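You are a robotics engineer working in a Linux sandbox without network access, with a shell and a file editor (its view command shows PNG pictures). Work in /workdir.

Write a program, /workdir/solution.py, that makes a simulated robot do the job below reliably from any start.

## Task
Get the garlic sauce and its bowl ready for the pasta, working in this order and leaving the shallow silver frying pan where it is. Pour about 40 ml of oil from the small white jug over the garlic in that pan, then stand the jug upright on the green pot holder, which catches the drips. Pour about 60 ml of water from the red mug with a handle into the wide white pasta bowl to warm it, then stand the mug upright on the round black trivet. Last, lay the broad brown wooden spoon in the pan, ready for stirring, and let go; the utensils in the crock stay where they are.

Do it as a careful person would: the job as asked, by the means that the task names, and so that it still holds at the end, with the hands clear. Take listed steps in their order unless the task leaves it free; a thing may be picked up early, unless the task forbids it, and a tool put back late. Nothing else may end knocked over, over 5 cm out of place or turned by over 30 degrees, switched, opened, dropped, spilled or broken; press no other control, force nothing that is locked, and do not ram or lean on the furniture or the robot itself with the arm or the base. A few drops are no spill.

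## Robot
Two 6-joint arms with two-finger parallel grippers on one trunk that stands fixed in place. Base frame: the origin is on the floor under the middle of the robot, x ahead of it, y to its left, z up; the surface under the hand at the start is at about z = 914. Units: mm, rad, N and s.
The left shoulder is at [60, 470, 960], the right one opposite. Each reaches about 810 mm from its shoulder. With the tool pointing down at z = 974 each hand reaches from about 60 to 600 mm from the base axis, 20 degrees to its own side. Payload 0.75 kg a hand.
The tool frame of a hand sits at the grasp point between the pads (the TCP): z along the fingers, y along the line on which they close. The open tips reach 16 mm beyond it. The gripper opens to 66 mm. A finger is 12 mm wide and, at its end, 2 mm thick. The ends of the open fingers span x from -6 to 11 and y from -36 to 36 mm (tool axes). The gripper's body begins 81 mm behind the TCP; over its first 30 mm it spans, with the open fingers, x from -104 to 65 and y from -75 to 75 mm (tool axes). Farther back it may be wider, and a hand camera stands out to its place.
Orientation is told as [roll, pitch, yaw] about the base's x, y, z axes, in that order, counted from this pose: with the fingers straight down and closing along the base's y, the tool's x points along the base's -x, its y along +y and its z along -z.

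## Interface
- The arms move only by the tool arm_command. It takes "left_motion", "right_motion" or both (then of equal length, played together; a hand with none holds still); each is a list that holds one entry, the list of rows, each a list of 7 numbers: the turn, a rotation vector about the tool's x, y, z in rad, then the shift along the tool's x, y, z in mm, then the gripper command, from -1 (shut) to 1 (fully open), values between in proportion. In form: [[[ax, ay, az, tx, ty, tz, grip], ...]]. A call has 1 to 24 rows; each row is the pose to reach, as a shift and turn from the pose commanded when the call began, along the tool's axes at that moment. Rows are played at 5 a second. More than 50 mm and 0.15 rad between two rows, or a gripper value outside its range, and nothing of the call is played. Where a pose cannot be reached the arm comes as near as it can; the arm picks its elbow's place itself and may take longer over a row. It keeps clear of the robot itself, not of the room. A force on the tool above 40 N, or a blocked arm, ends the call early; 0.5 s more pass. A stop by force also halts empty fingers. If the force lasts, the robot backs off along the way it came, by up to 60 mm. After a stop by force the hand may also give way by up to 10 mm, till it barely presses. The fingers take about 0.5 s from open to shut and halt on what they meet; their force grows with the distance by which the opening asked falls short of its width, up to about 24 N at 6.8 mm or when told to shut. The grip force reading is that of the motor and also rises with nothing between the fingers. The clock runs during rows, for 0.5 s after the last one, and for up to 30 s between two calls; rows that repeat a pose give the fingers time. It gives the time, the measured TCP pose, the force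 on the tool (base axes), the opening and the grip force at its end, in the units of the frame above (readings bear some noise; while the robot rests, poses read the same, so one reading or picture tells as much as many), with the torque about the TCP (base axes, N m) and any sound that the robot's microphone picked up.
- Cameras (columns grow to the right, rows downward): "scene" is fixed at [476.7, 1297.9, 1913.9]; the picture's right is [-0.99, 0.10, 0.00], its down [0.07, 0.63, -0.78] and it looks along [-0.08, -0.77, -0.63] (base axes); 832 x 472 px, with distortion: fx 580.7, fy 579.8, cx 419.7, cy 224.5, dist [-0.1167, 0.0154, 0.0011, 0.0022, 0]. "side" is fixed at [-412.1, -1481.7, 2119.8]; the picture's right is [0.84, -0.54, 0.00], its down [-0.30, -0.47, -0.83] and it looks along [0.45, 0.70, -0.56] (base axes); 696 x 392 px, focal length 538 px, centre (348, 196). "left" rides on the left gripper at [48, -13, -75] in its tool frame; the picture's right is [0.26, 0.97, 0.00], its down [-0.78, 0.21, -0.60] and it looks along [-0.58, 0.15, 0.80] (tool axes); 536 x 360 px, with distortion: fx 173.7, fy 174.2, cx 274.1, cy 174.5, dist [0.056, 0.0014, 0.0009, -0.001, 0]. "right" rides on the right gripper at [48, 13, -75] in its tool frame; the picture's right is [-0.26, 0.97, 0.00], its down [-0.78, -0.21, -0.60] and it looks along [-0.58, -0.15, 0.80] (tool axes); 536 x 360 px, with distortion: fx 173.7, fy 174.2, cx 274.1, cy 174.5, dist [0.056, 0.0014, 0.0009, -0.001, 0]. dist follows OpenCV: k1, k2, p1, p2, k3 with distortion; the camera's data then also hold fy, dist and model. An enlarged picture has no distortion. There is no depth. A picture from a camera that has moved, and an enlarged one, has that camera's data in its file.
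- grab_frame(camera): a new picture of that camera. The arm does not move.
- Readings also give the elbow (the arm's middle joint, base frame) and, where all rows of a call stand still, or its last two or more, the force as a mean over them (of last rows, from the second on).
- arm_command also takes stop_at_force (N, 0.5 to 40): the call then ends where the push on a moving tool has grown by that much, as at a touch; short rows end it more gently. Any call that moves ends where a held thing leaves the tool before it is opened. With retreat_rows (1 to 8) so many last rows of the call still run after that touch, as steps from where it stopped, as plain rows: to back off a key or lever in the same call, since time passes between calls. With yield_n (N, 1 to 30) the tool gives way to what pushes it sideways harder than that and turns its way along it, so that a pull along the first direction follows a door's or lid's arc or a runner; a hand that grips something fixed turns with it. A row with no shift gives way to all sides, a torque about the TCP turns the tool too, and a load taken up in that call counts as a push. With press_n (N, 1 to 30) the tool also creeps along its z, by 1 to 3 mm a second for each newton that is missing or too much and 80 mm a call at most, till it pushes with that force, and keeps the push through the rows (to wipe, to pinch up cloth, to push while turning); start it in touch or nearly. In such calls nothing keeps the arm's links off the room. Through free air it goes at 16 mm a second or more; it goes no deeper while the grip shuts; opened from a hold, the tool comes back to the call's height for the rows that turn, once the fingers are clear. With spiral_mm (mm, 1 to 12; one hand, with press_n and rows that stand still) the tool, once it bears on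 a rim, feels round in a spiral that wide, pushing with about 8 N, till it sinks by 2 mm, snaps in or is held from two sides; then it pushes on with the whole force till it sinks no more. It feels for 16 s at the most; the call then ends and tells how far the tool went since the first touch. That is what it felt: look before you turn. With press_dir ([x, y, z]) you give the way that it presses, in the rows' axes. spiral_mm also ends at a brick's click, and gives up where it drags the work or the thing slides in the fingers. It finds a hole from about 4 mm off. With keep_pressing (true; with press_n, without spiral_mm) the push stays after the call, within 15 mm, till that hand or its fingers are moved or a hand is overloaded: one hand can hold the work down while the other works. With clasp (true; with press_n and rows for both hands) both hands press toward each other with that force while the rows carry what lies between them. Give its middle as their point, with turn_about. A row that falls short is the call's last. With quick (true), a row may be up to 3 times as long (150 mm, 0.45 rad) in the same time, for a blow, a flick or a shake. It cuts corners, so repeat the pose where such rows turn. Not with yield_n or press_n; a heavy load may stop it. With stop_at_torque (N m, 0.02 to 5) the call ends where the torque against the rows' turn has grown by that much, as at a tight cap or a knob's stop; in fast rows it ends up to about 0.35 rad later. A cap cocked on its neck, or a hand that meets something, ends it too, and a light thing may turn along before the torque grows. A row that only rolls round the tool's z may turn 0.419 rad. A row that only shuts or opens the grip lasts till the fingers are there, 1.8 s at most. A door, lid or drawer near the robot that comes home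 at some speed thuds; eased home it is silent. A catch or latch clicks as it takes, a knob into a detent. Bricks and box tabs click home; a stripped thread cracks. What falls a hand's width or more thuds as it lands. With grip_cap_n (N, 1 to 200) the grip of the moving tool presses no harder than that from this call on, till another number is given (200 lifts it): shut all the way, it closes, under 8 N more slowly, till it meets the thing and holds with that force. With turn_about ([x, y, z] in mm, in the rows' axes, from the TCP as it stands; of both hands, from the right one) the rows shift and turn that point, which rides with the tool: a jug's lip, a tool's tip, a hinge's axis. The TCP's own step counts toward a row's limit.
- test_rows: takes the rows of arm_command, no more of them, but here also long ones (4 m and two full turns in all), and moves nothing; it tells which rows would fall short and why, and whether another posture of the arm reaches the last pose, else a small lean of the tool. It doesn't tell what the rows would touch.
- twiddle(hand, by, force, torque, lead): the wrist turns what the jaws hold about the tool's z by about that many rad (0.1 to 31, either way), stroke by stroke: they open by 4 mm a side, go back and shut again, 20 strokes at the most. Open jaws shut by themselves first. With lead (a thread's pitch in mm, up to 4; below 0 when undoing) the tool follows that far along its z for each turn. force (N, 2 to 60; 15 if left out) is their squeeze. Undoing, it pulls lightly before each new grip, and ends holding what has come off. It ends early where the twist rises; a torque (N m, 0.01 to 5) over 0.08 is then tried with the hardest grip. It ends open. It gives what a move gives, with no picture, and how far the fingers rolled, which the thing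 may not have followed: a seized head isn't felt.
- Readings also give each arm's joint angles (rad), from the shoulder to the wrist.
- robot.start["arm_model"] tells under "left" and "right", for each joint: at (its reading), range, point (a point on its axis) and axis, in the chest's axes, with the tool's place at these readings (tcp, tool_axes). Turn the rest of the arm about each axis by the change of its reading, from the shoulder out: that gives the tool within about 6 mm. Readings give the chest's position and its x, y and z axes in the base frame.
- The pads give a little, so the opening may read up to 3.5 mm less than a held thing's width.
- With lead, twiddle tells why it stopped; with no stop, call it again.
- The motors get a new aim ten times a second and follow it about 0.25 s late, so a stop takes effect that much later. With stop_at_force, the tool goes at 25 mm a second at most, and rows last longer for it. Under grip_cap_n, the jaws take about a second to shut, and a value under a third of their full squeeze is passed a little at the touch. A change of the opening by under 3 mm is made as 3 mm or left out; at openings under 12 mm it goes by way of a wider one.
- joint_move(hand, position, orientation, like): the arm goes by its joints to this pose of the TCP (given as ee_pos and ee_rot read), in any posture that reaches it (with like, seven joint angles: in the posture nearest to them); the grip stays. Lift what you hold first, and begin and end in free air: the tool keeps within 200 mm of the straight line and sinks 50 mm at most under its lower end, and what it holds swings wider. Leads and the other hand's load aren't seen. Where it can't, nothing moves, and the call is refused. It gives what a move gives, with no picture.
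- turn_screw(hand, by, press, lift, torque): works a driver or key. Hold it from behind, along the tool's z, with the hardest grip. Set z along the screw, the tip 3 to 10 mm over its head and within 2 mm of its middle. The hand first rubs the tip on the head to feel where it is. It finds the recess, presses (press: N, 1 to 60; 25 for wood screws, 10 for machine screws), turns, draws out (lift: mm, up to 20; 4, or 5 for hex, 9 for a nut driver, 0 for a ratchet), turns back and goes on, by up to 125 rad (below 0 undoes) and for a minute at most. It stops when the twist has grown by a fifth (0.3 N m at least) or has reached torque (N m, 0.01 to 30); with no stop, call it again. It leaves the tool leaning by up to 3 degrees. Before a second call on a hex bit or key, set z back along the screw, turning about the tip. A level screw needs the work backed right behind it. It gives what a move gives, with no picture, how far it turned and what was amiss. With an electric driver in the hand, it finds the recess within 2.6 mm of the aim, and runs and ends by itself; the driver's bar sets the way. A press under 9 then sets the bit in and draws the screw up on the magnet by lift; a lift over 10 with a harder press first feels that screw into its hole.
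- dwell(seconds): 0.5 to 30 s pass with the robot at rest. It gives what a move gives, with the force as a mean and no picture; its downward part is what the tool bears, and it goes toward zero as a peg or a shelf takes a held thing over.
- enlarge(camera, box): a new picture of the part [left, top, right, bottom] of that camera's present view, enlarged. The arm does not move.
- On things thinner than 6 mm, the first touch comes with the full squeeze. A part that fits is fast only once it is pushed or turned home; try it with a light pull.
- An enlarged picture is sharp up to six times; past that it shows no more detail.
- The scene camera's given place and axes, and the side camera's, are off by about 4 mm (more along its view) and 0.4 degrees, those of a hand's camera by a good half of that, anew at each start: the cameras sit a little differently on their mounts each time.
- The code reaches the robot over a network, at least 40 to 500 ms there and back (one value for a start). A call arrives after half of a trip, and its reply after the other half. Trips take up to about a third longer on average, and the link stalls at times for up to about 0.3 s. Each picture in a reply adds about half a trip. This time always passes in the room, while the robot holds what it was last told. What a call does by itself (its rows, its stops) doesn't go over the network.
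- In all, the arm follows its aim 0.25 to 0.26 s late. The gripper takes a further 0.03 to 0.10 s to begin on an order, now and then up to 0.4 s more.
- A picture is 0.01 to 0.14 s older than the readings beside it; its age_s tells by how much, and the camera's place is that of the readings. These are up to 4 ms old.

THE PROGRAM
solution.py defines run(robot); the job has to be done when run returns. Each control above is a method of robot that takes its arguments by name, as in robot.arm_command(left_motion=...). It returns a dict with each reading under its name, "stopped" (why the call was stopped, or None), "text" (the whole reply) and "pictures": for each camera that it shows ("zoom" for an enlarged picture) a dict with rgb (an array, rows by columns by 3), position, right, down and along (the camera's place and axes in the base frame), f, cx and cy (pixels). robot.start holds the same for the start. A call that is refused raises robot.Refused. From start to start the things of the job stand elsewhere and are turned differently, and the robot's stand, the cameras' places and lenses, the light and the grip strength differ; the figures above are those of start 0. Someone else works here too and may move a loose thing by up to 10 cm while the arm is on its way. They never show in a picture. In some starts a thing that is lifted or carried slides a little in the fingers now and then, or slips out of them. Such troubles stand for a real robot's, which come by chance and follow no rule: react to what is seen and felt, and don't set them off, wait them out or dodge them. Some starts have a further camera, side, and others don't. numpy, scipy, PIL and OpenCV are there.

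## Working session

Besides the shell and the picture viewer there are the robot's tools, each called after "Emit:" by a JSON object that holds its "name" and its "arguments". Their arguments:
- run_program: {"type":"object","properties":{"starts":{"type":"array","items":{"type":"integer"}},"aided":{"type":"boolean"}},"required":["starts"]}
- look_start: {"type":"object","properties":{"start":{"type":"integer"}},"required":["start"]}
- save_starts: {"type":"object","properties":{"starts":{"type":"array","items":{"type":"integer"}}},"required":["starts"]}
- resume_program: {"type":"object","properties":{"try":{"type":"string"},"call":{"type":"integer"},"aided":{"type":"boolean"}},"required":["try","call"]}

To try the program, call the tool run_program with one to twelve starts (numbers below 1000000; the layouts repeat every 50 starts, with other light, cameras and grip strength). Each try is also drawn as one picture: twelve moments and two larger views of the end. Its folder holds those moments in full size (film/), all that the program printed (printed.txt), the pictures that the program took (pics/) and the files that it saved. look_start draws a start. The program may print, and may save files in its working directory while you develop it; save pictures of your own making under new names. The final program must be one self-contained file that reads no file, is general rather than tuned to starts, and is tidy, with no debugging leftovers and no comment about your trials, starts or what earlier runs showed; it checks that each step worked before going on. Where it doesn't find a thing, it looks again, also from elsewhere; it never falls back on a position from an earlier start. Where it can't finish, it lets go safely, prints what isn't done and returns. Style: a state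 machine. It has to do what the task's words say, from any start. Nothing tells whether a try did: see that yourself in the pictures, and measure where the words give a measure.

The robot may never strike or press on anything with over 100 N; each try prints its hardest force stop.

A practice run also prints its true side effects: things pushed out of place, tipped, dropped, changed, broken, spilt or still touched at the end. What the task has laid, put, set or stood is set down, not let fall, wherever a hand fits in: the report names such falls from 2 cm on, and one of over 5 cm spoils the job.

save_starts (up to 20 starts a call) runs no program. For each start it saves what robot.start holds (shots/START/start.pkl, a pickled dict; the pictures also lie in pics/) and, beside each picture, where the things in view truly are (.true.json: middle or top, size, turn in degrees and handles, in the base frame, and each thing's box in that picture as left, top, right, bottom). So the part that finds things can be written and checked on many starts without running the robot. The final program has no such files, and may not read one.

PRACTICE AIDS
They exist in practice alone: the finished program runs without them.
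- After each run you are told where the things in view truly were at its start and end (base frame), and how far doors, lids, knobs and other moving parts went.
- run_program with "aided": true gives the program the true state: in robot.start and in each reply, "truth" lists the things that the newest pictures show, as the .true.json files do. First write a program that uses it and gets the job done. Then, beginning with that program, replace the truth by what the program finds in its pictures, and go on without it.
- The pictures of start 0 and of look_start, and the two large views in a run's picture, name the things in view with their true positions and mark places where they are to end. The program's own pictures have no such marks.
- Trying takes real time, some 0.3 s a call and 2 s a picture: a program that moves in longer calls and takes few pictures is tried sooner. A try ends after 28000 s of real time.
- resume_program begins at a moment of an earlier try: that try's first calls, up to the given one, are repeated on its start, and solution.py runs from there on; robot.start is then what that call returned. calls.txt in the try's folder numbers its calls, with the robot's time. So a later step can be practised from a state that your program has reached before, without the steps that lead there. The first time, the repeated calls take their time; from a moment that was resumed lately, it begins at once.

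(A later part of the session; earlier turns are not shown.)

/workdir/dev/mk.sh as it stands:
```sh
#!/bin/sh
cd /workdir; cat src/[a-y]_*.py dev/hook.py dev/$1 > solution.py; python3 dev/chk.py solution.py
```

```bash
cd /workdir; cat src/f_plan.py src/g_kitchen.py
```

```text
# ---------------------------------------------------------------- planning

# Balls (x, y, z, radius) that cover the hand, in tool axes. The first six are the fingers.
HAND_BALLS = np.array([(0, s * y, z, r) for y, z, r in ((16, 6, 11), (22, -22, 18), (28, -52, 26)) for s in (1, -1)]
                      + [(x, s * y, -95, r) for x, y, r in ((14, 61, 22), (-14, 61, 22), (0, 22, 31)) for s in (1, -1)]
                      + [(-93, 0, -122, 37), (-55, 0, -112, 30), (54, 0, -95, 27), (0, 0, -135, 40), (0, 0, -175, 40),
                         (0, 0, -215, 45)], float)
PAD = pose(position=-3.2 * X)    # the TCP, seen from the middle of the pads
# A block is an upright slab with round ends: x0, y0, x1, y1, radius, bottom, top.
# Always there are the worktop, the robot's plate and its camera pole.
FIXED = [(1200, -2000, 1200, 2000, 1000, 0, COUNTER), (0, -2000, 0, 2000, 400, 0, PLATE), (-204, 0, -204, 0, 50, 0, 2000)]
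# What stands around the work, measured from the pan's middle: the pots on the back burners, their handles,
# the free burner, the spoon rest, and the things along the wall.
BACKGROUND = np.array([(250, 6, 250, 6, 110, 0, 1042), (222, -435, 222, -435, 104, 0, 1128), (93, -477, 93, -393, 10, 1030, 1048),
                       (186, 99, 149, 180, 22, 0, 1044), (183, -84, 142, -243, 14, 1005, 1045), (0, -435, 0, -435, 125, 0, 945),
                       (234, -245, 234, -245, 70, 0, 945), (245, 245, 245, 245, 45, 0, 962), (380, 200, 380, 1000, 110, 0, 1110)], float)
PAN_HANDLE = np.array([(-60, -115, -147, -277, 16, 0, 1024)], float)
Pinches = namedtuple("Pinches", "grasps costs sights")
Pour = namedtuple("Pour", "lip heading spot rise pull first")
Leg = namedtuple("Leg", "planner grasp pour place")
Stands = namedtuple("Stands", "frames costs")
NOWHERE = Stands(np.zeros((0, 4, 4)), np.zeros(0))


def blocks_at(blocks, place):
    return list(blocks + np.r_[place[:2, 3], place[:2, 3], 0, 0, 0])


def blocks_of(shape, place, hollow):
    """The blocks that a thing takes up. The pan counts as full to the rim unless it is to be hollow."""
    x, y, z = place[:3, 3]
    if isinstance(shape, Utensil):
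        ends = apply(place, [130 * X, -145 * X])
        return [(*ends[:, :2].ravel(), 30, 0, ends[:, 2].max() + 15)]
    blocks = [(x, y, x, y, shape.reach, 0, z + shape.height + 3)]
    if isinstance(shape, Vessel):
        blocks.append((x, y, *apply(place, 68 * X)[:2], 9, 0, z + shape.height - 7))
    if shape is PAN and hollow:
        rim = apply(place, polar(shape.reach - 6, around(10)))[:, :2]
        blocks = [(*a, *b, 6, 0, z + shape.height) for a, b in zip(rim, np.roll(rim, 1, 0))] + [(x, y, x, y, shape.reach, 0, z + shape.floor)]
    return blocks + (blocks_at(PAN_HANDLE, place) if shape is PAN else [])


def ball_clearance(centres, radii, blocks):
    """The least free distance of each set of balls from the blocks."""
    start, span = blocks[:, :2], blocks[:, 2:4] - blocks[:, :2]
    offset = centres[..., None, :2] - start
    along = np.clip((offset * span).sum(-1) / ((span ** 2).sum(-1) + 1e-9), 0, 1)
    aside = norm(offset - along[..., None] * span, axis=-1) - blocks[:, 4]
    above = np.maximum(blocks[:, 5] - centres[..., 2:], centres[..., 2:] - blocks[:, 6])
    distance = np.where((aside > 0) & (above > 0), np.hypot(aside, above), np.maximum(aside, above))
    return (distance.min(-1) - radii).min(-1)


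def arm_clearance(side, joints, tools, blocks, balls=HAND_BALLS):
    elbow, wrist = np.moveaxis(forward_kinematics(side, joints)[1][..., 1:, None, :], -3, 0)
    forearm = elbow + np.array([[0.3], [0.55], [0.8]]) * (wrist - elbow)
    hand = apply(tools.reshape(-1, 4, 4), balls[:, :3]).reshape(tools.shape[:-2] + (-1, 3))
    own_body = norm((hand - SHOULDER[side])[..., :2], axis=-1).min(-1) - 130
    return np.minimum(own_body, ball_clearance(np.concatenate([hand, forearm], -2), np.r_[balls[:, 3], [42] * 3], blocks))


def load_clearance(thing, frames, blocks):
    return ball_clearance(apply(frames.reshape(-1, 4, 4), thing.skin), 7, blocks).reshape(frames.shape[:-2])


def rim_pinch(vessel, azimuth, lean, flip):
    """The tool's pose, in the vessel's axes, with one finger inside the wall and one outside."""
    depth, radius = 35 - 15 * abs(lean), vessel.profile(vessel.height - 10) - vessel.wall / 2 - 1
    sunk = depth - 16 * np.cos(lean) - 6 * abs(np.sin(lean))
    tool = pose(spin(X, lean) @ spin(Z, np.pi / 2) @ DOWN @ spin(Z, np.pi * flip), [radius, 0, vessel.height - sunk]) @ PAD
    slant = (vessel.profile(vessel.height) - vessel.profile(vessel.height - depth - 5)) / depth
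    return pose(spin(Z, azimuth)) @ turned(tool, min(1.5 * slant, 0) * Y, apply(tool, 7 * Z))


def lips_for(vessel, grasp, eye):
    """The places on the rim to pour over with this grasp, and their costs.

    They lie across from the pinch, or the weight would twist the vessel in the fingers, and in view of the hand's camera.
    """
    away = bearing(grasp[:3, 3]) + np.pi
    lips = np.pi + np.linspace(-0.5, 0.5, 7) if vessel.spout else away + np.linspace(-0.25, 0.25, 3)
    points = vessel.inner_wall(np.arange(25, 65, 10)[:, None, None], lips[:, None] + np.linspace(-1.5, 1.5, 13))
    view = (vessel.open_to(points, apply(grasp, eye)) & ~behind_fingers(apply(inv(grasp), points), eye, 5)).mean((0, 2))
    twist = abs(wrap(lips - away))
    usable = (view > 0.05) & (abs(wrap(lips)) > 0.9) & (twist < 0.7) & (np.pi - tilt_of(grasp) < vessel.most_lean + 0.12)
    return lips[usable], (12 * ramp(view, 0.35, 0.1) ** 1.5 + 3 * twist)[usable]


def rim_pinches(vessel, eye):
    """All usable pinches, each with its cost and the further cost of pouring with it."""
    finger = np.array([(s * (6 + (16 - z) / 4), y, z) for s in (-1, 0, 1) for y in (-22, -12, -2, 2, 12, 22) for z in (16, 6, -4, -16)])
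    pinches = []
    for lean in np.arange(-vessel.most_lean - 0.45, vessel.most_lean + 0.46, 0.15):
        for flip in (0, 1):
            for azimuth in around(24):
                grasp = rim_pinch(vessel, azimuth, lean, flip)
                beside_handle = norm(apply(grasp, finger)[:, None] - vessel.handle, axis=-1).min() > 12
                seen_from_above = apply(grasp, eye)[2] > vessel.height + 24
                if beside_handle and seen_from_above and (not vessel.spout or abs(azimuth) < 1.9):
                    cost = 3 * max(abs(lean) - 0.3, 0) + 15 * max(abs(lean) - vessel.most_lean, 0) + 0.6 * abs(azimuth) * bool(vessel.spout)
                    pinches.append((grasp, cost, lips_for(vessel, grasp, eye)[1].min(initial=np.inf)))
    return Pinches(*map(np.array, zip(*pinches)))


def edge_pinches(utensil):
    """Pinches from edge to edge, from either face. A pinch that leans across lets the utensil roll in the fingers."""
    pinches = []
    for face, flip, across, along in product((0, np.pi), (0, np.pi), (0, 0.1, -0.1, 0.2, -0.2, 0.33, -0.33), np.linspace(-0.45, 0.45, 7)):
        grasp = utensil.hold @ pose(spin(X, face + across) @ spin(Y, along) @ DOWN @ spin(Z, flip))
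        pinches.append((grasp @ pose(position=(27 * abs(across) - 7) * Z) @ PAD, 150 * across ** 2 + 3 * abs(across) + abs(along), 0.0))
    return Pinches(*map(np.array, zip(*pinches)))


def homeward(side, position):
    return unit((SHOULDER[side] - position) * [1, 1, 0])


def hover(tools, height=45):
    """The poses from which the fingers slide along their length to these."""
    return shifted(tools, -tools[..., :3, 2] * height / np.maximum(-tools[..., 2:3, 2], 0.6))


def tilted(vessel, pour, tilt):
    """The vessel's pose at a tilt: from the first tilt on, its lip is over the spot and all of it above the spot."""
    lip, heading, spot, rise, pull, first = (np.asarray(part) for part in pour)
    rotation = spin(Z, heading) @ spin(Y, tilt) @ spin(Z, -lip)
    heights = np.linspace(0, vessel.height, 11)
    edge = vessel.radius(vessel.height, lip)
    drop = (np.multiply.outer(np.cos(tilt), vessel.height - heights)
            + np.asarray(np.sin(tilt))[..., None] * (vessel.profile(heights) - edge[..., None])).max(-1)
    position = spot + np.maximum(drop, rise)[..., None] * Z + ramp(tilt, first, 0.0)[..., None] * pull
    return pose(rotation, position - (rotation @ polar(edge, lip, vessel.height)[..., None])[..., 0])


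class Planner:
    """Finds poses and ways for one arm and one thing among the others. `care` scales the margins that it demands."""

    def __init__(self, arm, thing, blocks, care):
        self.arm, self.thing, self.blocks, self.care = arm, thing, blocks, care
        self.balls = HAND_BALLS if isinstance(thing, Vessel) else HAND_BALLS[6:]    # fingers have to go in beside a flat thing

    def margin(self, tools, frames=None, stride=0.7):
        """For each row of tool poses, with the thing's poses: 1 where all is roomy, below 0 where the row can't be passed through."""
        joints, slack = self.arm.joints_for(tools)
        slack = np.minimum(slack, joints[..., 2] - 0.75 - 0.02 * self.care)    # a straight elbow reads false forces
        steady = abs(np.diff(joints, axis=-2)).max((-1, -2), initial=0) < stride
        margin = np.array(np.where(steady, np.minimum((slack.min(-1) - 0.08 * self.care) / 0.3, 1), -1))
        open_rows = margin > 0
        if open_rows.any():
            free = arm_clearance(self.arm.side, joints[open_rows], tools[open_rows], self.blocks, self.balls).min(-1)
            if frames is not None:
                free = np.minimum(free, load_clearance(self.thing, frames[open_rows], self.blocks).min(-1, initial=99) + 4)
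            margin[open_rows] = np.minimum(margin[open_rows], (free - 8 - 6 * self.care) / 15)
        return margin

    def holds(self, grasps, frames):
        """What it costs to take or leave the thing with each grasp at each of these poses."""
        costs = []
        for grasp in grasps:
            tools = frames @ grasp
            margin = self.margin(np.stack([hover(tools), tools], 1))
            costs.append(np.where(margin > 0, 1.5 * (1 - margin), np.inf))
        return np.array(costs)

    def pours(self, grasp, target, place, tilts):
        """Ways to pour into the target with this grasp over this range of tilts, with their costs, the best first."""
        vessel = self.thing
        (lips, sights), home = lips_for(vessel, grasp, self.arm.mount[:3, 3]), homeward(self.arm.side, place[:3, 3])
        if not len(lips):
            return []
        k, heading, aside, rise = (a.reshape(-1, 1) for a in np.meshgrid(range(len(lips)), around(30), target.aims, [20, 50, 80]))
        spot = apply(place, (target.height + 20) * Z) + aside[..., None] * home + polar(target.lead, heading)
        options = Pour(lips[k], heading, spot, rise, 0 * spot, tilts[0] + 0 * heading)
        cost = (aside / 40 + rise / 50 + sights[k])[:, 0]
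        frames = tilted(vessel, options, np.array(tilts))
        margin = self.margin(frames @ grasp, frames, stride=2.5)
        best = np.repeat([k for k in np.argsort(cost - 1.5 * margin) if margin[k] > 0][:30], 4)
        if not len(best):
            return []
        pull = np.resize([0, 70, 140, 210], len(best))
        options = Pour(*(part[best] for part in options))._replace(pull=pull[:, None, None] * home)
        frames = tilted(vessel, options, np.linspace(0, tilts[1], 13))
        margin = self.margin(frames @ grasp, frames, stride=0.45)
        cost = cost[best] + pull / 300 + 1.5 * (1 - margin)
        return [(cost[k], Pour(*(part[k, 0] for part in options))) for k in np.argsort(cost) if margin[k] > 0]

    def route(self, grasp, start, end):
        """Poses that carry the thing level from start to end, over or round the things between."""
        def raised(frame, height, pull):
            rise = max(height - frame[2, 3], 0)
            return shifted(frame, rise * Z + pull * homeward(self.arm.side, frame[:3, 3]) * ramp(rise, 0, 40))

        turn = difference(start, end)[2]
        for height in COUNTER + np.array([0, 130] if apart(start, end) < 30 else [130, 90, 50, 185]):
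            for leave, arrive, bow in ((0, 0, 0), (50, 0, 0), (0, 50, 0), (60, 60, 0), (130, 0, 0), (0, 130, 0), (130, 130, 0),
                                       (40, 40, 90), (40, 40, -90)):
                first, last = raised(start, height, leave), raised(end, height, arrive)
                span = (last - first)[:3, 3]
                for angle in (turn, turn - 2 * np.pi * np.sign(turn)):
                    middle = nudged(first, np.r_[angle / 2 * Z, span / 2 + bow * unit(np.cross(Z, span))])
                    corners = [start, first, middle, last, end]
                    frames = np.concatenate([between(a, b, 14, 0.07) for a, b in zip(corners, corners[1:])])
                    if isinstance(self.thing, Vessel):    # at both ends it is bound to be near to what it rests on
                        free = shifted(frames, np.outer(np.maximum(COUNTER + 40 - frames[:, 2, 3], 0), Z))
                    else:
                        free = frames[np.minimum(*(norm((frames - rest)[:, :3, 3], axis=1) for rest in (start, end))) > 58]
                    if self.margin((frames @ grasp)[None], free[None], stride=0.35)[0] > 0:
                        return frames
        return None

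    def linked(self, grasp, start, pours, stands):
        """The cheapest of the pours and of the stands that routes join up: the cost and the leg."""
        costs = stands.costs + self.holds([grasp], stands.frames)[0]
        for pour_cost, pour in pours[:9:3]:
            middle = start if pour is None else tilted(self.thing, pour, 0.0)
            if pour is None or self.route(grasp, start, middle) is not None:
                turns = abs(wrap(bearing(stands.frames[:, :3, 0]) - bearing(middle[:3, 0])))
                for k in np.argsort(costs + 0.15 * turns)[:4]:
                    if costs[k] < np.inf and self.route(grasp, middle, stands.frames[k]) is not None:
                        return pour_cost + costs[k], Leg(self, grasp, pour, stands.frames[k])
        return np.inf, None


def standing(vessel, spots, costs, blocks):
    """The poses in which the vessel has room on the spots, and their costs."""
    frames = pose(spin(Z, around(24)), spots[:, None]).reshape(-1, 4, 4)
    room = load_clearance(vessel, shifted(frames, 30 * Z), blocks) > 14
    return Stands(frames[room], np.repeat(costs, 24)[room])


def lying(utensil, pan, place, blocks):
    """The poses in which the utensil has room with its tip on the pan's floor and its handle on the rim; flat is best."""
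    tip, half_length, half_thickness = 80, utensil.hull[:, 0].max(), 4
    slope = np.arctan2(pan.height - pan.floor, pan.reach + tip)
    rolls = np.radians(np.add.outer([0, 180], [0, 15, -15, 30, -30, 50, -50, 70, -70])).ravel()
    lies = pose(spin(Y, slope), tip * X) @ pose(spin(X, rolls), -half_length * X)
    lies = shifted(lies, np.outer(pan.floor + half_thickness - apply(lies, utensil.hull)[..., 2].min(1), Z))
    frames = (place @ pose(spin(Z, around(24)))[:, None] @ lies).reshape(-1, 4, 4)
    roomy = load_clearance(utensil, frames, blocks) > 12
    return Stands(frames[roomy], np.tile(8 * np.sin(rolls) ** 2, 24)[roomy])


def next_leg(planners, start, goals, rests, pouring, held):
    """The first leg of the cheapest way to take the thing, pour from it if that is still to do, and leave it on a goal.

    A leg is all that one grasp does. Between legs the thing stands on one of the rests.
    `held` is the grasp with which the first planner's hand holds it already, if it does.
    """
    frames = np.concatenate([goals.frames, rests.frames])
    sets = [(planner, planner.arm.pinches(planner.thing)) for planner in planners if held is None or len(rests.frames)]
    if held is not None:
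        sets.insert(0, (planners[0], Pinches(held[None], np.zeros(1), np.zeros(1))))
    owners = [planner for planner, pinches in sets for _ in pinches.costs]
    grasps, costs, sights = (np.concatenate(parts) for parts in zip(*(pinches for _, pinches in sets)))
    holds = np.vstack([planner.holds(pinches.grasps, np.concatenate([start[None], frames])) for planner, pinches in sets])
    takes, holds = holds[:, 0] + costs if held is None else np.r_[0, costs[1:] + np.inf], holds[:, 1:]
    pause = np.r_[goals.costs + 9, rests.costs + 5]
    ends = np.r_[goals.costs, rests.costs + np.inf]
    ends = np.minimum(ends, pause + (holds + (costs + (holds + ends).min(1, initial=np.inf))[:, None]).min(0))
    finishes = (holds + ends).min(1, initial=np.inf)
    arrivals = (takes[:, None] + holds).min(0) + pause
    detours = (holds + arrivals).min(1, initial=np.inf) + costs if pouring else np.inf + costs
    bounds = np.minimum(takes, detours) + finishes
    sights = sights if pouring else 0 * costs
    least, best = np.inf, None
    for g in np.argsort(bounds + sights):
        if bounds[g] + sights[g] + 1.5 * bool(pouring) >= least:
            break
        pours = owners[g].pours(grasps[g], *pouring) if pouring else [(0, None)]
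        if not pours or bounds[g] + pours[0][0] >= least:
            continue
        if takes[g] <= detours[g]:
            cost, leg = owners[g].linked(grasps[g], start, pours, Stands(frames, takes[g] + ends))
        else:
            carrier = (takes[:, None] + holds + pause + holds[g]).min(1).argmin()
            onward = takes[carrier] + pause + holds[g] + costs[g] + finishes[g]
            cost, leg = owners[carrier].linked(grasps[carrier], start, [(pours[0][0], None)], Stands(frames, onward))
        if cost < least:
            least, best = cost, leg
    return least, best


# ---------------------------------------------------------------- the kitchen

class Kitchen:
    """Where the things are, and the fixed cameras that find them."""

    def __init__(self, link, arms):
        self.link, self.arms = link, arms
        self.cameras = [name for name in ("scene", "side") if name in link.robot.start["pictures"]]
        self.places, self.turns, self.stove = {}, {}, None

    def blocks(self, *left_out):
        things = [block for shape, place in self.places.items() if shape not in left_out
                  for block in blocks_of(shape, place, SPOON in left_out)]
        return np.array(FIXED + things + ([] if self.stove is None else blocks_at(BACKGROUND, self.stove)))

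    def on_surface(self, spots):
        """The spots, each at the height of the robot's plate, of the counter or of the mat that lies there."""
        spots = spots * [1, 1, 0] + np.where(spots[:, :1] < 200, PLATE, COUNTER) * Z
        for mat in (HOLDER, TRIVET):
            if mat in self.places:
                spots[apart(pose(position=spots), self.places[mat]) < mat.reach, 2] = COUNTER + mat.floor
        return spots

    def goals(self, thing, dish, side):
        """The poses in which the thing may be left on or in the dish; a vessel may stand a little nearer to the arm."""
        place = self.places[dish]
        if isinstance(thing, Utensil):
            return lying(thing, dish, place, np.array(self.blocks(thing, dish).tolist() + blocks_at(PAN_HANDLE, place)))
        steps = np.array([0, 18, 35])
        spots = apply(place, dish.floor * Z) + np.outer(steps, homeward(side, place[:3, 3]))
        return standing(thing, spots, steps / 15, self.blocks(thing))

    def rests(self, thing):
        """The poses on the robot's plate, where both arms reach a vessel."""
        return standing(thing, np.array([(95, 0, PLATE)]), [0], self.blocks(thing)) if isinstance(thing, Vessel) else NOWHERE

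    def picture(self, camera, box=None):
        """A picture from a fixed camera, set straight, with the arms and their loads masked out."""
        picture = self.link.picture(camera, box)
        clouds = [cloud for arm in self.arms.values() for cloud in arm.clouds()]
        if camera not in self.turns:
            picture.cover(clouds)
            self.turns[camera] = fixed_camera_turn(picture)
        picture.pose = nudged(picture.pose, np.r_[self.turns[camera], 0, 0, 0])
        picture.cover(clouds)
        picture.closer = lambda points: self.picture(camera, box_around(picture, points, 4))
        return picture

    def views(self):
        return [self.picture(camera) for camera in self.cameras]

    @staticmethod
    def rate(shape, views, seed, reach):
        """How well each view shows the shape near the seed, and its pose there."""
        spots = grid_around(seed[:3, 3], reach, 2.5)
        scores, places = map(np.array, zip(*(best_place(view, shape.plain, spots, counter_colour(view)) for view in views)))
        return scores, pose(places[scores.argmax(), :3, :3], np.average(places[:, :3, 3], 0, scores ** 2 + 1e-9))

    def candidates(self, shape, views, spots):
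        """Places where the shape may stand, the likeliest first: the score of each view, and the pose."""
        seeds = [item for view in views for item in likely_places(view, shape.plain, spots, counter_colour(view))]
        found = []
        for _, seed in sorted(seeds, key=lambda item: -item[0])[:8]:
            if all(apart(seed, place) > 35 for _, place in found):
                found.append(self.rate(shape, views, seed, 25))
        return sorted(found, key=lambda item: -item[0].sum())

    def find_dish(self, dish, views, spots):
        scores, place = (self.candidates(dish, views, spots) or [(np.zeros(1), None)])[0]
        note("dish", dish.name, scores, place is not None and place[:3, 3])
        return place if scores.max() > 0.1 else None

    def find_vessel(self, vessel, views, spots):
        for _, guess in self.candidates(vessel, views, self.on_surface(spots))[:5]:
            fits = [recognise(view.closer(apply(guess, vessel.hull)), vessel, guess, 0.005, 12)
                    for view in views if view.shows(apply(guess, vessel.middle))]
            fit = max(fits, key=lambda fit: fit.support, default=Fit(guess, 0.0))
            note("examine", vessel.name, guess[:3, 3], fit.support, fit.pose[:3, 3], np.degrees(bearing(fit.pose[:3, 0])))
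            if fit.support > vessel.least_support:
                return upright(fit.pose, self.on_surface(fit.pose[None, :3, 3])[0, 2])
        return None

    @staticmethod
    def find_utensil(utensil, views, spots):
        """Only the hand's camera, the first view, shows it well enough."""
        view = views[0]
        colours = utensil.looks(*np.moveaxis(view.colour - counter_colour(view), -1, 0))
        for guess in likely_lies(view, colours, utensil, spots + 25 * Z):
            picture = view.closer(apply(guess, utensil.grown(40)))
            variants = product((0, np.pi), (0, -0.4, 0.4), (0, -30, 30))
            fit = fit_utensil(picture, utensil, [guess @ pose(spin(X, face + roll), slide * X) for face, roll, slide in variants], 10)
            note("examine", utensil.name, guess[:3, 3], fit.support, blade_match(view, colours, utensil, fit.pose), fit.pose[:3, 3], fit.pose[:3, 2], picture=picture, shape=utensil, frame=fit.pose)
            if fit.support > utensil.least_support and blade_match(view, colours, utensil, fit.pose) > 0.3:
                return fit.pose
        return None

    def find(self, shape, views, spots):
        """Note where the shape is, if it shows on or near one of the spots."""
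        finder = {Vessel: self.find_vessel, Utensil: self.find_utensil}.get(type(shape), self.find_dish)
        place = finder(shape, views, spots)
        if place is not None:
            self.places[shape] = place
            if shape is PAN and self.stove is None:
                self.stove = place
        return place is not None

    def has_moved(self, shape, views):
        """Whether the thing shows clearly better somewhere near than where it was; if so, note its new place."""
        old = self.places[shape]
        spots, there = grid_around(old[:3, 3], 120, 6), self.rate(shape, views, old, 12.5)[0].sum()
        for scores, place in self.candidates(shape, views, spots)[:1]:
            note("moved?", shape.name, there, scores, (place - old)[:2, 3])
            if apart(place, old) > 18 and scores.sum() > 1.3 * there + 0.05:
                return self.find(shape, views, spots) and apart(self.places[shape], old) > 18
        return False
```

```bash
cd /workdir; cat src/h_cook.py src/i_program.py
```

```text
# ---------------------------------------------------------------- skills

# Postures, as joint angles: out of the way, five views that set all joints differently, and views over the worktop.
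PARK = np.array([-1.5, -0.6, 1.7, 0, 1.7, 0])
VIEWS = np.array([[0.1, -0.45, 1.55, 0, 1.4, 0], [0.75, -0.3, 1.35, 0.6, 1.75, 1.3], [0.65, -0.3, 1.35, -0.6, 1.75, -1.5],
                  [0.5, -0.45, 1.6, 0.1, 1.1, 2.9], [0.9, -0.25, 1.45, -0.3, 1.0, -2.6]])
LOOKOUTS = np.array([[waist, -0.1, 1.25, 0, bend, 0] for bend in (1.5, 1.95) for waist in (0.1, 0.65, -0.45, 1.05)])
POUR_TILTS = (1.02, 1.47)
LIFT = 45


class Cook:
    """What the robot can do. Each skill raises Trouble if it does not work out."""

    def __init__(self, robot):
        self.link = Link(robot)
        self.arms = {side: Arm(self.link, side) for side in SHOULDER}
        self.kitchen = Kitchen(self.link, self.arms)
        self.places = self.kitchen.places
        self.tipped = None    # the pour along whose path the held vessel is tilted

    # with empty hands

    def calibrate(self, arm):
        arm.line_views.clear()
        pictures = []
        for joints in VIEWS:
            arm.swing(joints)
            pictures.append(arm.picture())
            arm.sight_lines(pictures[-1])
        arm.sight_fingertips(pictures)
        arm.search_errors()
        arm.swing(PARK)

    def travel(self, arm, joints):
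        """Swing to a posture, by way of high ones if the direct way is not free."""
        def high(posture):
            return np.r_[posture[0], -0.45, 1.45, posture[3], min(posture[4], 1.7), posture[5]]

        start, blocks = arm.joints, self.kitchen.blocks()
        if abs(joints - start).max() < 0.06:
            return
        for way in ([joints], [high(joints), joints], [high(start), joints], [high(start), high(joints), joints]):
            postures = np.concatenate([np.linspace(a, b, 30) for a, b in zip([start] + way, way)])
            free = arm_clearance(arm.side, postures, arm.tool_at(postures), blocks)
            if (free > np.minimum(35, np.where(np.arange(len(free)) < len(free) / 2, free[0], free[-1]) - 3)).all():
                break
        for posture in way:
            arm.swing(posture)

    def back_off(self, arm):
        """Let go of whatever is between the fingers, and draw them out from among the things."""
        arm.load, self.tipped = None, None
        if arm.grip == -1 and arm.gap > 2:
            arm.set_grip(max(arm.gap + 10, Vessel.opening), 5)
        for height in (70, 45):
            if arm.tool[2, 3] < COUNTER + 160 and arm.joints_for(hover(arm.tool, height))[1] > 0:
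                return arm.go(hover(arm.tool, height), mm=8)

    def search(self, shape, side):
        """Look for a thing from one lookout after the other, with the hand's camera and the fixed ones."""
        arm = self.arms[side]
        for joints in LOOKOUTS:
            self.travel(arm, joints)
            if arm.grip < 1:
                arm.set_grip(66)
            views = [arm.overview()] + ([] if isinstance(shape, Utensil) else self.kitchen.views())
            if self.kitchen.find(shape, views, worktop(side)):
                return
        raise Trouble(f"the {shape.name} was not found")

    def look_at(self, arm, thing, doubt):
        """Measure a resting thing with the hand's camera; its pose as seen from this hand."""
        place, tool = self.places[thing], arm.tool
        picture = arm.picture(apply(place, thing.hull))
        if isinstance(thing, Utensil):
            fit = fit_utensil(picture, thing, [place, place @ pose(spin(X, np.pi))][:1 + (doubt > 8)], doubt)
        elif doubt > 8:
            fit = recognise(picture, thing, place, 0.03, doubt)
        else:
            fit = fit_shape(picture, thing, place, np.diag([0.012, 0.012, 0.05, doubt, doubt, 0.7 * doubt]))
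        note("look", thing.name, "support %.2f" % fit.support, "shift", difference(place, fit.pose) * [57, 57, 57, 1, 1, 1], picture=picture, shape=thing, frame=fit.pose)
        if fit.support < thing.least_support:
            del self.places[thing]
            raise Trouble(f"the {thing.name} is not where it was")
        if isinstance(thing, Vessel):
            arm.sight(picture, fit.pose, upright(fit.pose, place[2, 3]), [0.02, 0.02, 1, 50, 50, 3])
        seen = arm.tool @ inv(tool) @ fit.pose
        self.places[thing] = upright(seen, place[2, 3]) if isinstance(thing, Vessel) else seen
        return seen

    def approach(self, leg):
        planner, tool = leg.planner, self.places[leg.planner.thing] @ leg.grasp
        heights = [h for h in (130, 105, 80) if planner.margin(np.array([[hover(tool, h), hover(tool)]]))[0] > 0] + [55]
        self.travel(planner.arm, planner.arm.joints_for(hover(tool, heights[0] + 8))[0])
        self.look_at(planner.arm, planner.thing, 12)

    def take(self, leg):
        """Steer the fingers to the grasp by sight, and shut them."""
        arm, thing = leg.planner.arm, leg.planner.thing
        seen = self.places[thing]
        arm.set_grip(thing.opening)
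        for height in (50, 0) if isinstance(thing, Vessel) else (50, 22, 0):
            for _ in range(4):
                aim = hover(seen @ leg.grasp, height)
                arm.go(aim, mm=12)
                may_touch = isinstance(thing, Utensil) and not height    # the tips may stand on what it lies on
                arm.settle(hover(aim, max((arm.tool - aim)[2, 3], 0) * may_touch))
                seen = self.look_at(arm, thing, 4)
                miss = difference(np.eye(4), inv(arm.tool) @ hover(seen @ leg.grasp, height))
                note("miss", miss * [57, 57, 57, 1, 1, 1], self.link.readings[arm.side + "_contact_force"])
                distance = norm(miss[3:] * [1, 1, 0.5])
                if distance < 2.5 + height / 30 and norm(miss[:3]) < 0.035:
                    break
        if distance > 6:
            raise Trouble(f"the fingers did not get round the {thing.name}")
        arm.set_grip(0, 5)
        note("gap", arm.gap)
        arm.load = Load(thing, inv(arm.tool) @ seen, False)
        if not thing.gaps[0] < arm.gap < thing.gaps[1] or not self.feel(arm):
            arm.load = None
            del self.places[thing]
            raise Trouble(f"the fingers missed the {thing.name}")

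    # with a load

    @staticmethod
    def holds(arm):
        return arm.load is not None and arm.gap > 1.5

    def feel(self, arm):
        """Measure how the held thing lies in the fingers; whether the picture shows a firm hold."""
        thing, frame, tool = arm.load.thing, arm.carried, arm.tool
        if not self.holds(arm):
            raise Trouble(f"the {thing.name} slipped out of the fingers")
        picture = arm.picture()
        guesses = [frame]
        if isinstance(thing, Utensil) and arm.gap < 14 and abs(arm.load.in_tool[1, 2]) < 0.7:    # it has rolled onto its faces
            guesses = [turned(frame, roll * frame[:3, 0], apply(tool, 7 * Z)) for roll in (1.4, -1.4)]
        fit = max((fit_in_hand(picture, thing, guess, tool) for guess in guesses), key=lambda fit: fit.support)
        note("in hand", "support %.2f" % fit.support, difference(np.eye(4), inv(frame) @ fit.pose)[:3] * 57, "tip", apply(inv(fit.pose) @ tool, 7 * Z), "tilt %.1f gap %.1f" % (np.degrees(tilt_of(fit.pose)), arm.gap), picture=picture, shape=thing, frame=fit.pose)
        shown = fit.support > 0.26
        in_tool = inv(tool) @ fit.pose if shown or len(guesses) > 1 else arm.load.in_tool
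        by_the_brim = isinstance(thing, Vessel) and apply(inv(in_tool), 16 * Z)[2] > thing.height - 11
        arm.load = Load(thing, in_tool, shown and not by_the_brim)
        return arm.load.firm

    def lift(self, planner):
        """Lift the thing gently, square to it and toward the shoulder if the arm is stretched, and see how it hangs."""
        arm, pulls = planner.arm, np.array([0, 15, 30, 50])
        up = arm.carried[:3, 2] * np.sign(arm.carried[2, 2]) if abs(arm.carried[2, 2]) > 0.8 else -arm.tool[:3, 2]
        ends = shifted(arm.tool, LIFT * up + np.outer(pulls, homeward(arm.side, arm.tool[:3, 3])))[:, None]
        margins = planner.margin(ends, ends @ arm.load.in_tool if isinstance(planner.thing, Vessel) else None)
        arm.go(ends[np.argmax(np.minimum(margins, 0.3) - pulls / 1000)], mm=5)
        self.feel(arm)

    def carry(self, planner, end, short):
        """Carry the held thing toward a pose, and stop so many mm short of it."""
        arm = planner.arm
        for care in planner.care - np.array([0, 0.3, 0.6]):
            frames = Planner(arm, planner.thing, planner.blocks, care).route(inv(arm.load.in_tool), level(planner.thing, arm.carried), end)
            if frames is not None:
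                far = np.flatnonzero(norm((frames - end)[:, :3, 3], axis=1) >= short)
                arm.follow(frames[:far.max(initial=0) + 1] @ inv(arm.load.in_tool))
                return self.feel(arm)
        raise Trouble(f"no way was found for the {planner.thing.name}")

    def tip(self, arm, pour, tilt, speed=0.07):
        """Tilt the held vessel along the pour's path, let it come to rest, and see how it hangs."""
        if tilt and not arm.load.firm:
            raise Trouble(f"the {arm.load.thing.name} has slid in the fingers")
        now, self.tipped = tilt_of(arm.carried), pour
        tilts = np.linspace(now, tilt, int(abs(tilt - now) / speed) + 2)[1:]
        arm.follow(tilted(arm.load.thing, pour, np.r_[tilts, [tilt] * 3]) @ inv(arm.load.in_tool))
        self.tipped = pour if tilt else None
        self.feel(arm)

    def steady(self, planner):
        """Bring the held thing level and clear of what is under it."""
        arm = planner.arm
        self.feel(arm)
        if self.tipped:
            self.tip(arm, self.tipped, 0.0)
        elif arm.load.firm and arm.carried[2, 3] < COUNTER + (40 if isinstance(arm.load.thing, Vessel) else 75):
            self.lift(planner)

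    def gauge(self, arm, pour, expected, doubt):
        """Read the held vessel's filling at the tilts that bring the liquid's edge to each of its marks."""
        vessel, volume, scores = arm.load.thing, expected, []
        inside = vessel.inner_wall(np.array([[30], [vessel.height]]), around(12)).reshape(-1, 3)
        for mark in vessel.marks:
            self.tip(arm, pour, vessel.tilt_for(pour.lip, volume, mark))
            picture = arm.picture(apply(arm.carried, inside))
            scores.append(filling_scores(picture, vessel, arm.carried) * arm.load.firm)
            readings = read_filling(scores, expected, doubt)
            volume = np.nanmedian(np.r_[readings, volume])
            note("gauge", mark, tilt_of(arm.carried), VOLUMES[scores[-1].argmax()], scores[-1].max(), picture=picture, shape=vessel, frame=arm.carried)
        return readings

    def pour_down_to(self, arm, pour, capacity):
        """Ease the vessel to the tilt at which it has this capacity, as far as the range allows; the capacity reached."""
        vessel, tilts = arm.load.thing, np.linspace(*POUR_TILTS, 40)
        tilt = np.interp(-capacity, [-vessel.capacity(pour.lip, tilt) for tilt in tilts], tilts)
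        self.tip(arm, pour, tilt - 0.04, 0.025)
        self.tip(arm, pour, tilt, 0.025)
        self.link.move("dwell", seconds=3)
        note("PEAK", np.degrees(tilt), np.degrees(tilt_of(arm.carried)))
        return vessel.capacity(pour.lip, tilt)

    def lower(self, arm, frame, deepest=25):
        """Lower the held thing until it rests, which should be in this pose. The soft arm then lags behind its aim."""
        tool = frame @ inv(arm.load.in_tool)
        arm.go(shifted(tool, 10 * Z), mm=5)
        for depth in np.arange(-7, deepest, 3):
            before = arm.tool[2, 3]
            arm.follow([shifted(tool, -depth * Z)] * 2)
            height = arm.tool[2, 3] - tool[2, 3]
            note("lower", depth, (arm.tool - tool)[:3, 3], self.link.readings[arm.side + "_contact_force"])
            if height + depth > 3.5 + max(height, 0) / 2 and before - arm.tool[2, 3] < 1.5:
                return arm.follow([arm.tool] * 2)
        raise Trouble(f"nothing was felt under the {arm.load.thing.name}")

    def set_down(self, arm, frame):
        vessel = arm.load.thing
        self.lower(arm, frame)
        self.feel(arm)
        if tilt_of(arm.carried) > 0.15:
            raise Trouble(f"the {vessel.name} does not stand level")
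        self.places[vessel] = upright(arm.carried, frame[2, 3])
        self.back_off(arm)

    def lay_down(self, arm, frame):
        """Lay the held utensil down without pressing on it. It may roll flat as it touches."""
        utensil, tool = arm.load.thing, frame @ inv(arm.load.in_tool)
        arm.go(shifted(tool, 8 * Z), mm=5)
        with suppress(Trouble):
            arm.go([shifted(tool, -2 * Z)] * 3, mm=3)
        note("laid", (arm.tool - tool)[:3, 3], arm.gap)
        flat = frame @ pose(spin(X, -np.arctan2(frame[2, 1], frame[2, 2])))
        self.places[utensil] = shifted(flat, -28 * abs(frame[2, 1]) * Z)
        self.back_off(arm)


def level(thing, frame):
    return upright(frame) if isinstance(thing, Vessel) else frame


# ---------------------------------------------------------------- the state machine

class State(Enum):
    CALIBRATE = auto()
    SURVEY = auto()
    PLAN = auto()
    APPROACH = auto()
    TAKE = auto()
    CARRY = auto()
    GAUGE = auto()
    POUR = auto()
    PLACE = auto()
    RECOVER = auto()
    GIVE_UP = auto()
    END = auto()


@dataclass
class Dose:
    """A pour, and what is known of it so far. All but `amount` are volumes as the gauge reads them."""
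    liquid: str
    target: Dish
    amount: float
    scale: float                # ml for each unit of the gauge
    usual: float                # the filling to expect
    clings: float               # what stays in the vessel beyond its capacity
    full: np.ndarray = None     # the readings before the first round
    capacity: float = None      # that which the last round went down to, if it ran to its end
    poured: float = 0.0
    rounds: int = 0
    checked: bool = True        # whether the gauge was read after the last round

    @property
    def missing(self):
        return self.amount / self.scale - self.poured

    @property
    def left(self):
        return self.usual if self.full is None else self.full.mean() - self.poured

    @property
    def done(self):
        return self.checked and (self.missing < 3 or self.rounds > 4)

    def begin_round(self):
        """The capacity to go down to. The first round aims a little short, since too much can't be taken back."""
        self.capacity, self.checked, self.rounds = None, False, self.rounds + 1
        return self.left - self.missing - self.clings + (8 if self.rounds == 1 else 0)

    def end_round(self, capacity):
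        self.capacity, self.poured = capacity, max(self.poured, self.full.mean() - capacity - self.clings)

    def read(self, readings):
        """Take in what the gauge shows. The reckoning from the tilt counts as one more reading."""
        seen, self.checked = np.isfinite(readings), True
        if self.full is None:
            self.full = np.where(seen, readings, np.median(readings[seen]) if seen.any() else self.usual)
        elif self.capacity is not None:
            differences = (self.full - readings)[seen]
            self.poured = np.median([*differences[abs(differences - self.poured) < 22], self.poured])
            self.clings = self.left - self.capacity
        elif seen.any() and self.rounds:
            self.poured = max(self.poured, np.median((self.full - readings)[seen]))


@dataclass
class Job:
    """What is to be done with one thing, and the arm on its side."""
    thing: object
    side: str
    goal: Dish
    dose: Dose = None

    @property
    def pours(self):
        return self.dose is not None and not self.dose.done


class Program:
    PATIENCE = 10    # troubles and changes of plan, for each job
    TIME = 1100      # seconds, after which nothing is tried again

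    def __init__(self, robot):
        self.cook = Cook(robot)
        self.arms, self.kitchen, self.places = self.cook.arms, self.cook.kitchen, self.cook.places
        self.jobs = [Job(JUG, "left", HOLDER, Dose("oil", PAN, 40, scale=0.92, usual=88, clings=4)),
                     Job(MUG, "left", TRIVET, Dose("water", BOWL, 60, scale=0.97, usual=112, clings=12)),
                     Job(SPOON, "right", PAN)]
        self.job, self.leg, self.calibrated, self.setbacks = self.jobs[0], None, set(), Counter()

    def run(self):
        state = State.CALIBRATE
        while state is not State.END:
            note("STATE", state.name, self.job.thing.name)
            try:
                state = getattr(self, state.name.lower())()
            except (Trouble, self.cook.link.robot.Refused) as trouble:
                print(f"{state.name}: {trouble}")
                state = self.again(State.RECOVER)
        for job in self.jobs:
            if job.dose and job.dose.missing > 0.2 * job.dose.amount:
                print(f"Not done: about {job.dose.missing:.0f} ml of {job.dose.liquid} are missing in the {job.dose.target.name}.")
            if not self.is_on_goal(job):
                print(f"Not done: the {job.thing.name} is not known to rest on the {job.goal.name}.")

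    def again(self, state):
        self.setbacks[self.job.thing] += 1
        in_time = self.cook.link.readings["t"] < self.TIME
        return state if self.setbacks[self.job.thing] <= self.PATIENCE and in_time else State.GIVE_UP

    @property
    def arm(self):
        """The arm of the present leg."""
        return self.leg.planner.arm if self.leg else self.arms[self.job.side]

    def is_on_goal(self, job):
        if job.thing not in self.places or job.goal not in self.places or self.arm.load and self.arm.load.thing is job.thing:
            return False
        place, goal = self.places[job.thing], self.places[job.goal]
        if isinstance(job.thing, Vessel):
            return apart(place, goal) < 55
        blade = place @ pose(position=job.thing.blade)
        return apart(blade, goal) < 90 and blade[2, 3] < COUNTER + job.goal.height

    def has_moved(self, dish):
        return self.kitchen.has_moved(dish, self.kitchen.views() + [self.arm.overview()])

    # the states

    def calibrate(self):
        """Learn each arm's errors while the other is parked."""
        self.arms["right"].swing(PARK)
        for side, arm in self.arms.items():
            if side not in self.calibrated:
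                self.cook.calibrate(arm)
                self.calibrated.add(side)
        return State.SURVEY

    def survey(self):
        """With the arms out of the way, see where the things are, and take up the first job that is open."""
        self.park()
        views = self.kitchen.views()
        for shape in (PAN, BOWL, TRIVET, HOLDER, MUG, JUG):
            side = "right" if shape is PAN else "left"
            if shape in self.places:
                self.kitchen.has_moved(shape, views)
            elif not self.kitchen.find(shape, views, worktop(side)):
                self.cook.search(shape, side)
                self.park()
        open_jobs = [job for job in self.jobs if job.pours or not self.is_on_goal(job)]
        if not open_jobs:
            return State.END
        self.job, self.leg = open_jobs[0], None
        if self.job.thing not in self.places:
            self.cook.search(self.job.thing, self.job.side)
        return State.SURVEY if self.is_on_goal(self.job) and not self.job.pours else State.PLAN

    def plan(self):
        """Choose the next leg. Narrower margins and changes of grasp are for when nothing else will do."""
        job, load = self.job, self.arm.load
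        blocks, start = self.kitchen.blocks(job.thing), level(job.thing, self.arm.carried) if load else self.places[job.thing]
        arms = sorted(self.arms.values(), key=lambda arm: arm is not self.arm)
        goals, rests = self.kitchen.goals(job.thing, job.goal, job.side), self.kitchen.rests(job.thing)
        pouring = (job.dose.target, self.places[job.dose.target], POUR_TILTS) if job.pours else None
        if load and not load.firm:    # put it down at once, to take it anew
            goals, pouring = Stands(np.concatenate([self.places[job.thing][None], goals.frames]), np.r_[0, goals.costs + 2]), None
        least, best = np.inf, None
        for care, regrasps in ((1, 0), (0.5, 0), (0, 0), (1, 1), (0.5, 1), (0, 1), (-0.5, 0), (-0.5, 1)):
            penalty = (3 if load else 6) * (1 - care)
            if penalty + 7 * regrasps + 4 < least and (len(rests.frames) or not regrasps):
                planners = [Planner(arm, job.thing, blocks, care) for arm in arms[:1 + regrasps]]
                cost, leg = next_leg(planners, start, goals, rests if regrasps else NOWHERE, pouring, inv(load.in_tool) if load else None)
                note("plan", care, regrasps, cost, describe(leg))
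                if cost + penalty < least:
                    least, best = cost + penalty, leg
        if best is None:
            raise Trouble(f"no way was found for the {job.thing.name}")
        if best.planner.arm is not self.arm:
            self.park()
        self.leg = best
        return State.CARRY if load else State.APPROACH

    def approach(self):
        planned = self.places[self.job.thing]
        self.cook.approach(self.leg)
        change = difference(planned, self.places[self.job.thing])
        return State.TAKE if norm(change[:3]) < 0.15 and norm(change[3:]) < 18 else self.again(State.PLAN)

    def take(self):
        self.cook.take(self.leg)
        self.cook.lift(self.leg.planner)
        return State.PLAN

    def carry(self):
        """Carry the thing to where it pours or is set down, and make sure that its destination is still there."""
        job, leg = self.job, self.leg
        end, short = (tilted(job.thing, leg.pour, 0.0), 0) if leg.pour else (leg.place, LIFT)
        self.cook.carry(leg.planner, end, short)
        if self.has_moved(job.dose.target if leg.pour else job.goal):
            return self.again(State.PLAN)
        return State.GAUGE if leg.pour else State.PLACE

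    def gauge(self):
        dose = self.job.dose
        readings = self.cook.gauge(self.arm, self.leg.pour, dose.left, 30 if dose.capacity is None else 10)
        dose.read(readings)
        note("DOSE", readings, dose.poured, dose.clings)
        if not dose.done:
            return State.POUR
        self.cook.tip(self.arm, self.leg.pour, 0.0)
        return State.PLAN

    def pour(self):
        dose = self.job.dose
        if self.has_moved(dose.target):
            raise Trouble(f"the {dose.target.name} has been moved")
        dose.end_round(self.cook.pour_down_to(self.arm, self.leg.pour, dose.begin_round()))
        return State.GAUGE

    def place(self):
        (self.cook.set_down if isinstance(self.job.thing, Vessel) else self.cook.lay_down)(self.arm, self.leg.place)
        self.cook.look_at(self.arm, self.job.thing, 12)
        return State.SURVEY if self.is_on_goal(self.job) else self.again(State.SURVEY)

    def recover(self):
        """Get back to a state from which to plan anew: the thing level in the hand, or the hands empty and clear."""
        if len(self.calibrated) < len(self.arms):
            return State.CALIBRATE
        if self.cook.holds(self.arm):
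            self.cook.steady(self.leg.planner)
            return State.PLAN
        if self.arm.load:
            self.places.pop(self.job.thing, None)
        self.cook.back_off(self.arm)
        return State.SURVEY

    def give_up(self):
        """Put back what is still in the hand, or else set it down where it is, and clear the hands."""
        arm, place = self.arm, self.places.get(self.job.thing)
        if self.cook.holds(arm):
            with suppress(Trouble):
                self.cook.steady(self.leg.planner)
                self.cook.carry(self.leg.planner, place, 15)
            with suppress(Trouble):
                self.cook.lower(arm, shifted(level(self.job.thing, arm.carried), -15 * Z), arm.carried[2, 3] - COUNTER)
        with suppress(Trouble):
            self.cook.back_off(arm)
            self.park()
        return State.END

    # shared steps

    def park(self):
        for arm in self.arms.values():
            self.cook.travel(arm, PARK)


def run(robot):
    Program(robot).run()
```

```bash
cd /workdir; cp -r src src_045; dev/mk.sh none.py; wc solution.py; cat dev/e20.py; echo ------; cat dev/e21.py; cat dev/lib.py
```

```text
  1957  12118 102607 solution.py
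def run2(robot):
    p=Program(robot); p.jobs=p.jobs[:2]; K=p.kitchen
    fake=[copy(BOWL),copy(BOWL)]
    for j,f in zip(p.jobs,fake): f.name='phantom'; j.dose.target=f
    b0=K.blocks; K.blocks=lambda *a: b0(*a,*fake)
    p.has_moved=lambda d: False
    pl0=p.plan
    def plan():
        for f in fake: p.places[f]=shifted(p.places[TRIVET],[-20,110,0])
        return pl0()
    p.plan=plan; p.run()
    print([(j.dose.liquid,j.dose.full,round(j.dose.poured,1),j.dose.rounds) for j in p.jobs])
------
def run2(robot):
    p=Program(robot); p.jobs=p.jobs[:1]; K=p.kitchen; C=p.cook; p.calibrated.add('right')
    fake=copy(BOWL); fake.name='phantom'
    b0=K.blocks; K.blocks=lambda *a: b0(*a,fake)
    p.has_moved=lambda d: False
    pl0=p.plan
    def plan():
        if p.arm.load:
            p.job.dose.target=fake; p.places[fake]=shifted(p.places[TRIVET],[-20,110,0])
        return pl0()
    def sweep(arm,pour,vol,hs):
        v=arm.load.thing
        for h in hs:
            C.tip(arm,pour,v.tilt_for(pour.lip,vol,h))
            pic=arm.picture(apply(arm.carried,v.inner_wall(np.array([[30],[100]]),around(12)).reshape(-1,3)))
            sc=filling_scores(pic,v,arm.carried); r=read_filling([sc],vol,20)[0]
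            note('sweep',h,'tilt %.2f'%tilt_of(arm.carried),r,sc.max(),picture=pic,shape=v,frame=arm.carried,lip=pour.lip,h=h)
            if np.isfinite(r): vol=vol+.6*(r-vol)
        return vol
    def gauge():
        arm,pour=p.arm,p.leg.pour
        vol=sweep(arm,pour,100,(45,55,62,68,74,79,84))
        cap=C.pour_down_to(arm,pour,vol-40-11); note('CAP',cap)
        v2=sweep(arm,pour,vol-40,(84,79,74,68,62,55,45))
        print('RES',vol,cap,v2); return State.END
    p.plan=plan; p.gauge=gauge; p.run()
import sys,glob,pickle,time
sys.path.insert(0,'/workdir/dev')
for _f in sorted(glob.glob('/workdir/src/[a-y]_*.py')): exec(compile(open(_f).read(),_f,'exec'))
from common import *
np.set_printoptions(precision=2,suppress=True,linewidth=170)
def axis_of(t,off):
    a=np.radians(t['yaw']); return pose(spin(Z,a),[*(np.array(t['centre'][:2])-off*np.array([np.cos(a),np.sin(a)])),t['foot_top_z'][0]])
def tpose(T,v): return axis_of(T['milk jug'],17) if v is JUG else axis_of(T['mug'],19)
def dots(pic,P,col=(0,255,255),k=1,im=None,gam=.7):
    if im is None: im=cv2.resize((255*(pic.rgb/255.)**gam).astype(np.uint8),None,fx=k,fy=k,interpolation=cv2.INTER_CUBIC)
    for u in pic.project(P):
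        if np.abs(u).max()<5000: cv2.circle(im,tuple(np.round(((u+.5)*k-.5)*8).astype(int)),7,col,-1,cv2.LINE_AA,3)
    return im
def show(pic,shape,T,**kw): return dots(pic,visible_outline(pic,shape,T).points,**kw)
def runlog(pat):
    d=sorted(glob.glob('/workdir/runs/'+pat))[-1]; L=pickle.load(open(d+'/log.pkl','rb'))
    return L
def pic_of(l):
    d=dict(l['pic']); d['rgb']=cv2.imdecode(d['rgb'],1); return Picture(d)
def logtruth(L):
    T={}
    for l in L:
        for t in l['truth'] or []: T.setdefault(t['name'],t)
    return T
S10=[52,55,56,59,60,71,73,74,80,83]
class FakeLink:
    def __init__(s,L): s.L=L; s.cur=None
    def set(s,l): s.cur=l; s.readings=dict(l['read'])
    def picture(s,camera,box=None): return pic_of(s.cur)
def fake_arm(L,side):
    link=FakeLink(L); l=[l for l in L if l['camera']==side and not l['zoom']][0]; link.set(l); d=dict(l['pic']); d['rgb']=cv2.imdecode(d['rgb'],1)
    link.readings['pictures']={side:d}; return Arm(link,side)
def tplaces(T):
    def at(n,yaw=0,d=(0,0,0)): return pose(spin(Z,yaw),[*T[n]['centre'][:2],914])@pose(position=d)
    return {JUG:tpose(T,JUG),MUG:tpose(T,MUG),PAN:at('frying pan',0,(48,89,0)),BOWL:at('pasta bowl'),TRIVET:at('trivet'),HOLDER:at('pot holder',np.radians(T['pot holder']['yaw']),(0,-11,0))}
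SH={s.name:s for s in (JUG,MUG,PAN,BOWL,TRIVET,HOLDER,SPOON)}
def lpic(l):
    p=pic_of(l)
    if 'pose' in l:
        p.pose=l['pose']
        if l['camera'] in SHOULDER:
            c=l['camera']; mount=l['mount'][c]; r=l['read']; rp=pose(Rotation.from_euler("xyz",r[c+'_ee_rot']).as_matrix()@DOWN,r[c+'_ee_pos'])
            tool=p.pose@inv(pic_of(l).pose)@rp; p.tool=tool
            p.hidden=lambda q: behind_fingers(apply(inv(tool),q),mount[:3,3],r[c+'_finger_gap'])
    return p
def sheet(run,idx,name='a.png',n=3,w=420,mark=True,gam=.7):
    L=runlog(run) if isinstance(run,str) else run; ims=[]
    for i in idx:
        l=L[i]; p=lpic(l); k=w/max(p.size)
        im=cv2.resize((255*(p.rgb/255.)**gam).astype(np.uint8),None,fx=k,fy=k,interpolation=cv2.INTER_AREA)
        if mark and l.get('shape') in SH: im=show(p,SH[l['shape']],l['frame'],k=k,im=im)
        ims.append(label(im,i))
    save(name,grid(ims,n))
exec('def describe'+open('/workdir/dev/hook.py').read().split('def describe')[1].split('run2=run')[0])
VERBOSE=[]
def note(*a,**k):
    if VERBOSE: print(*a)
```

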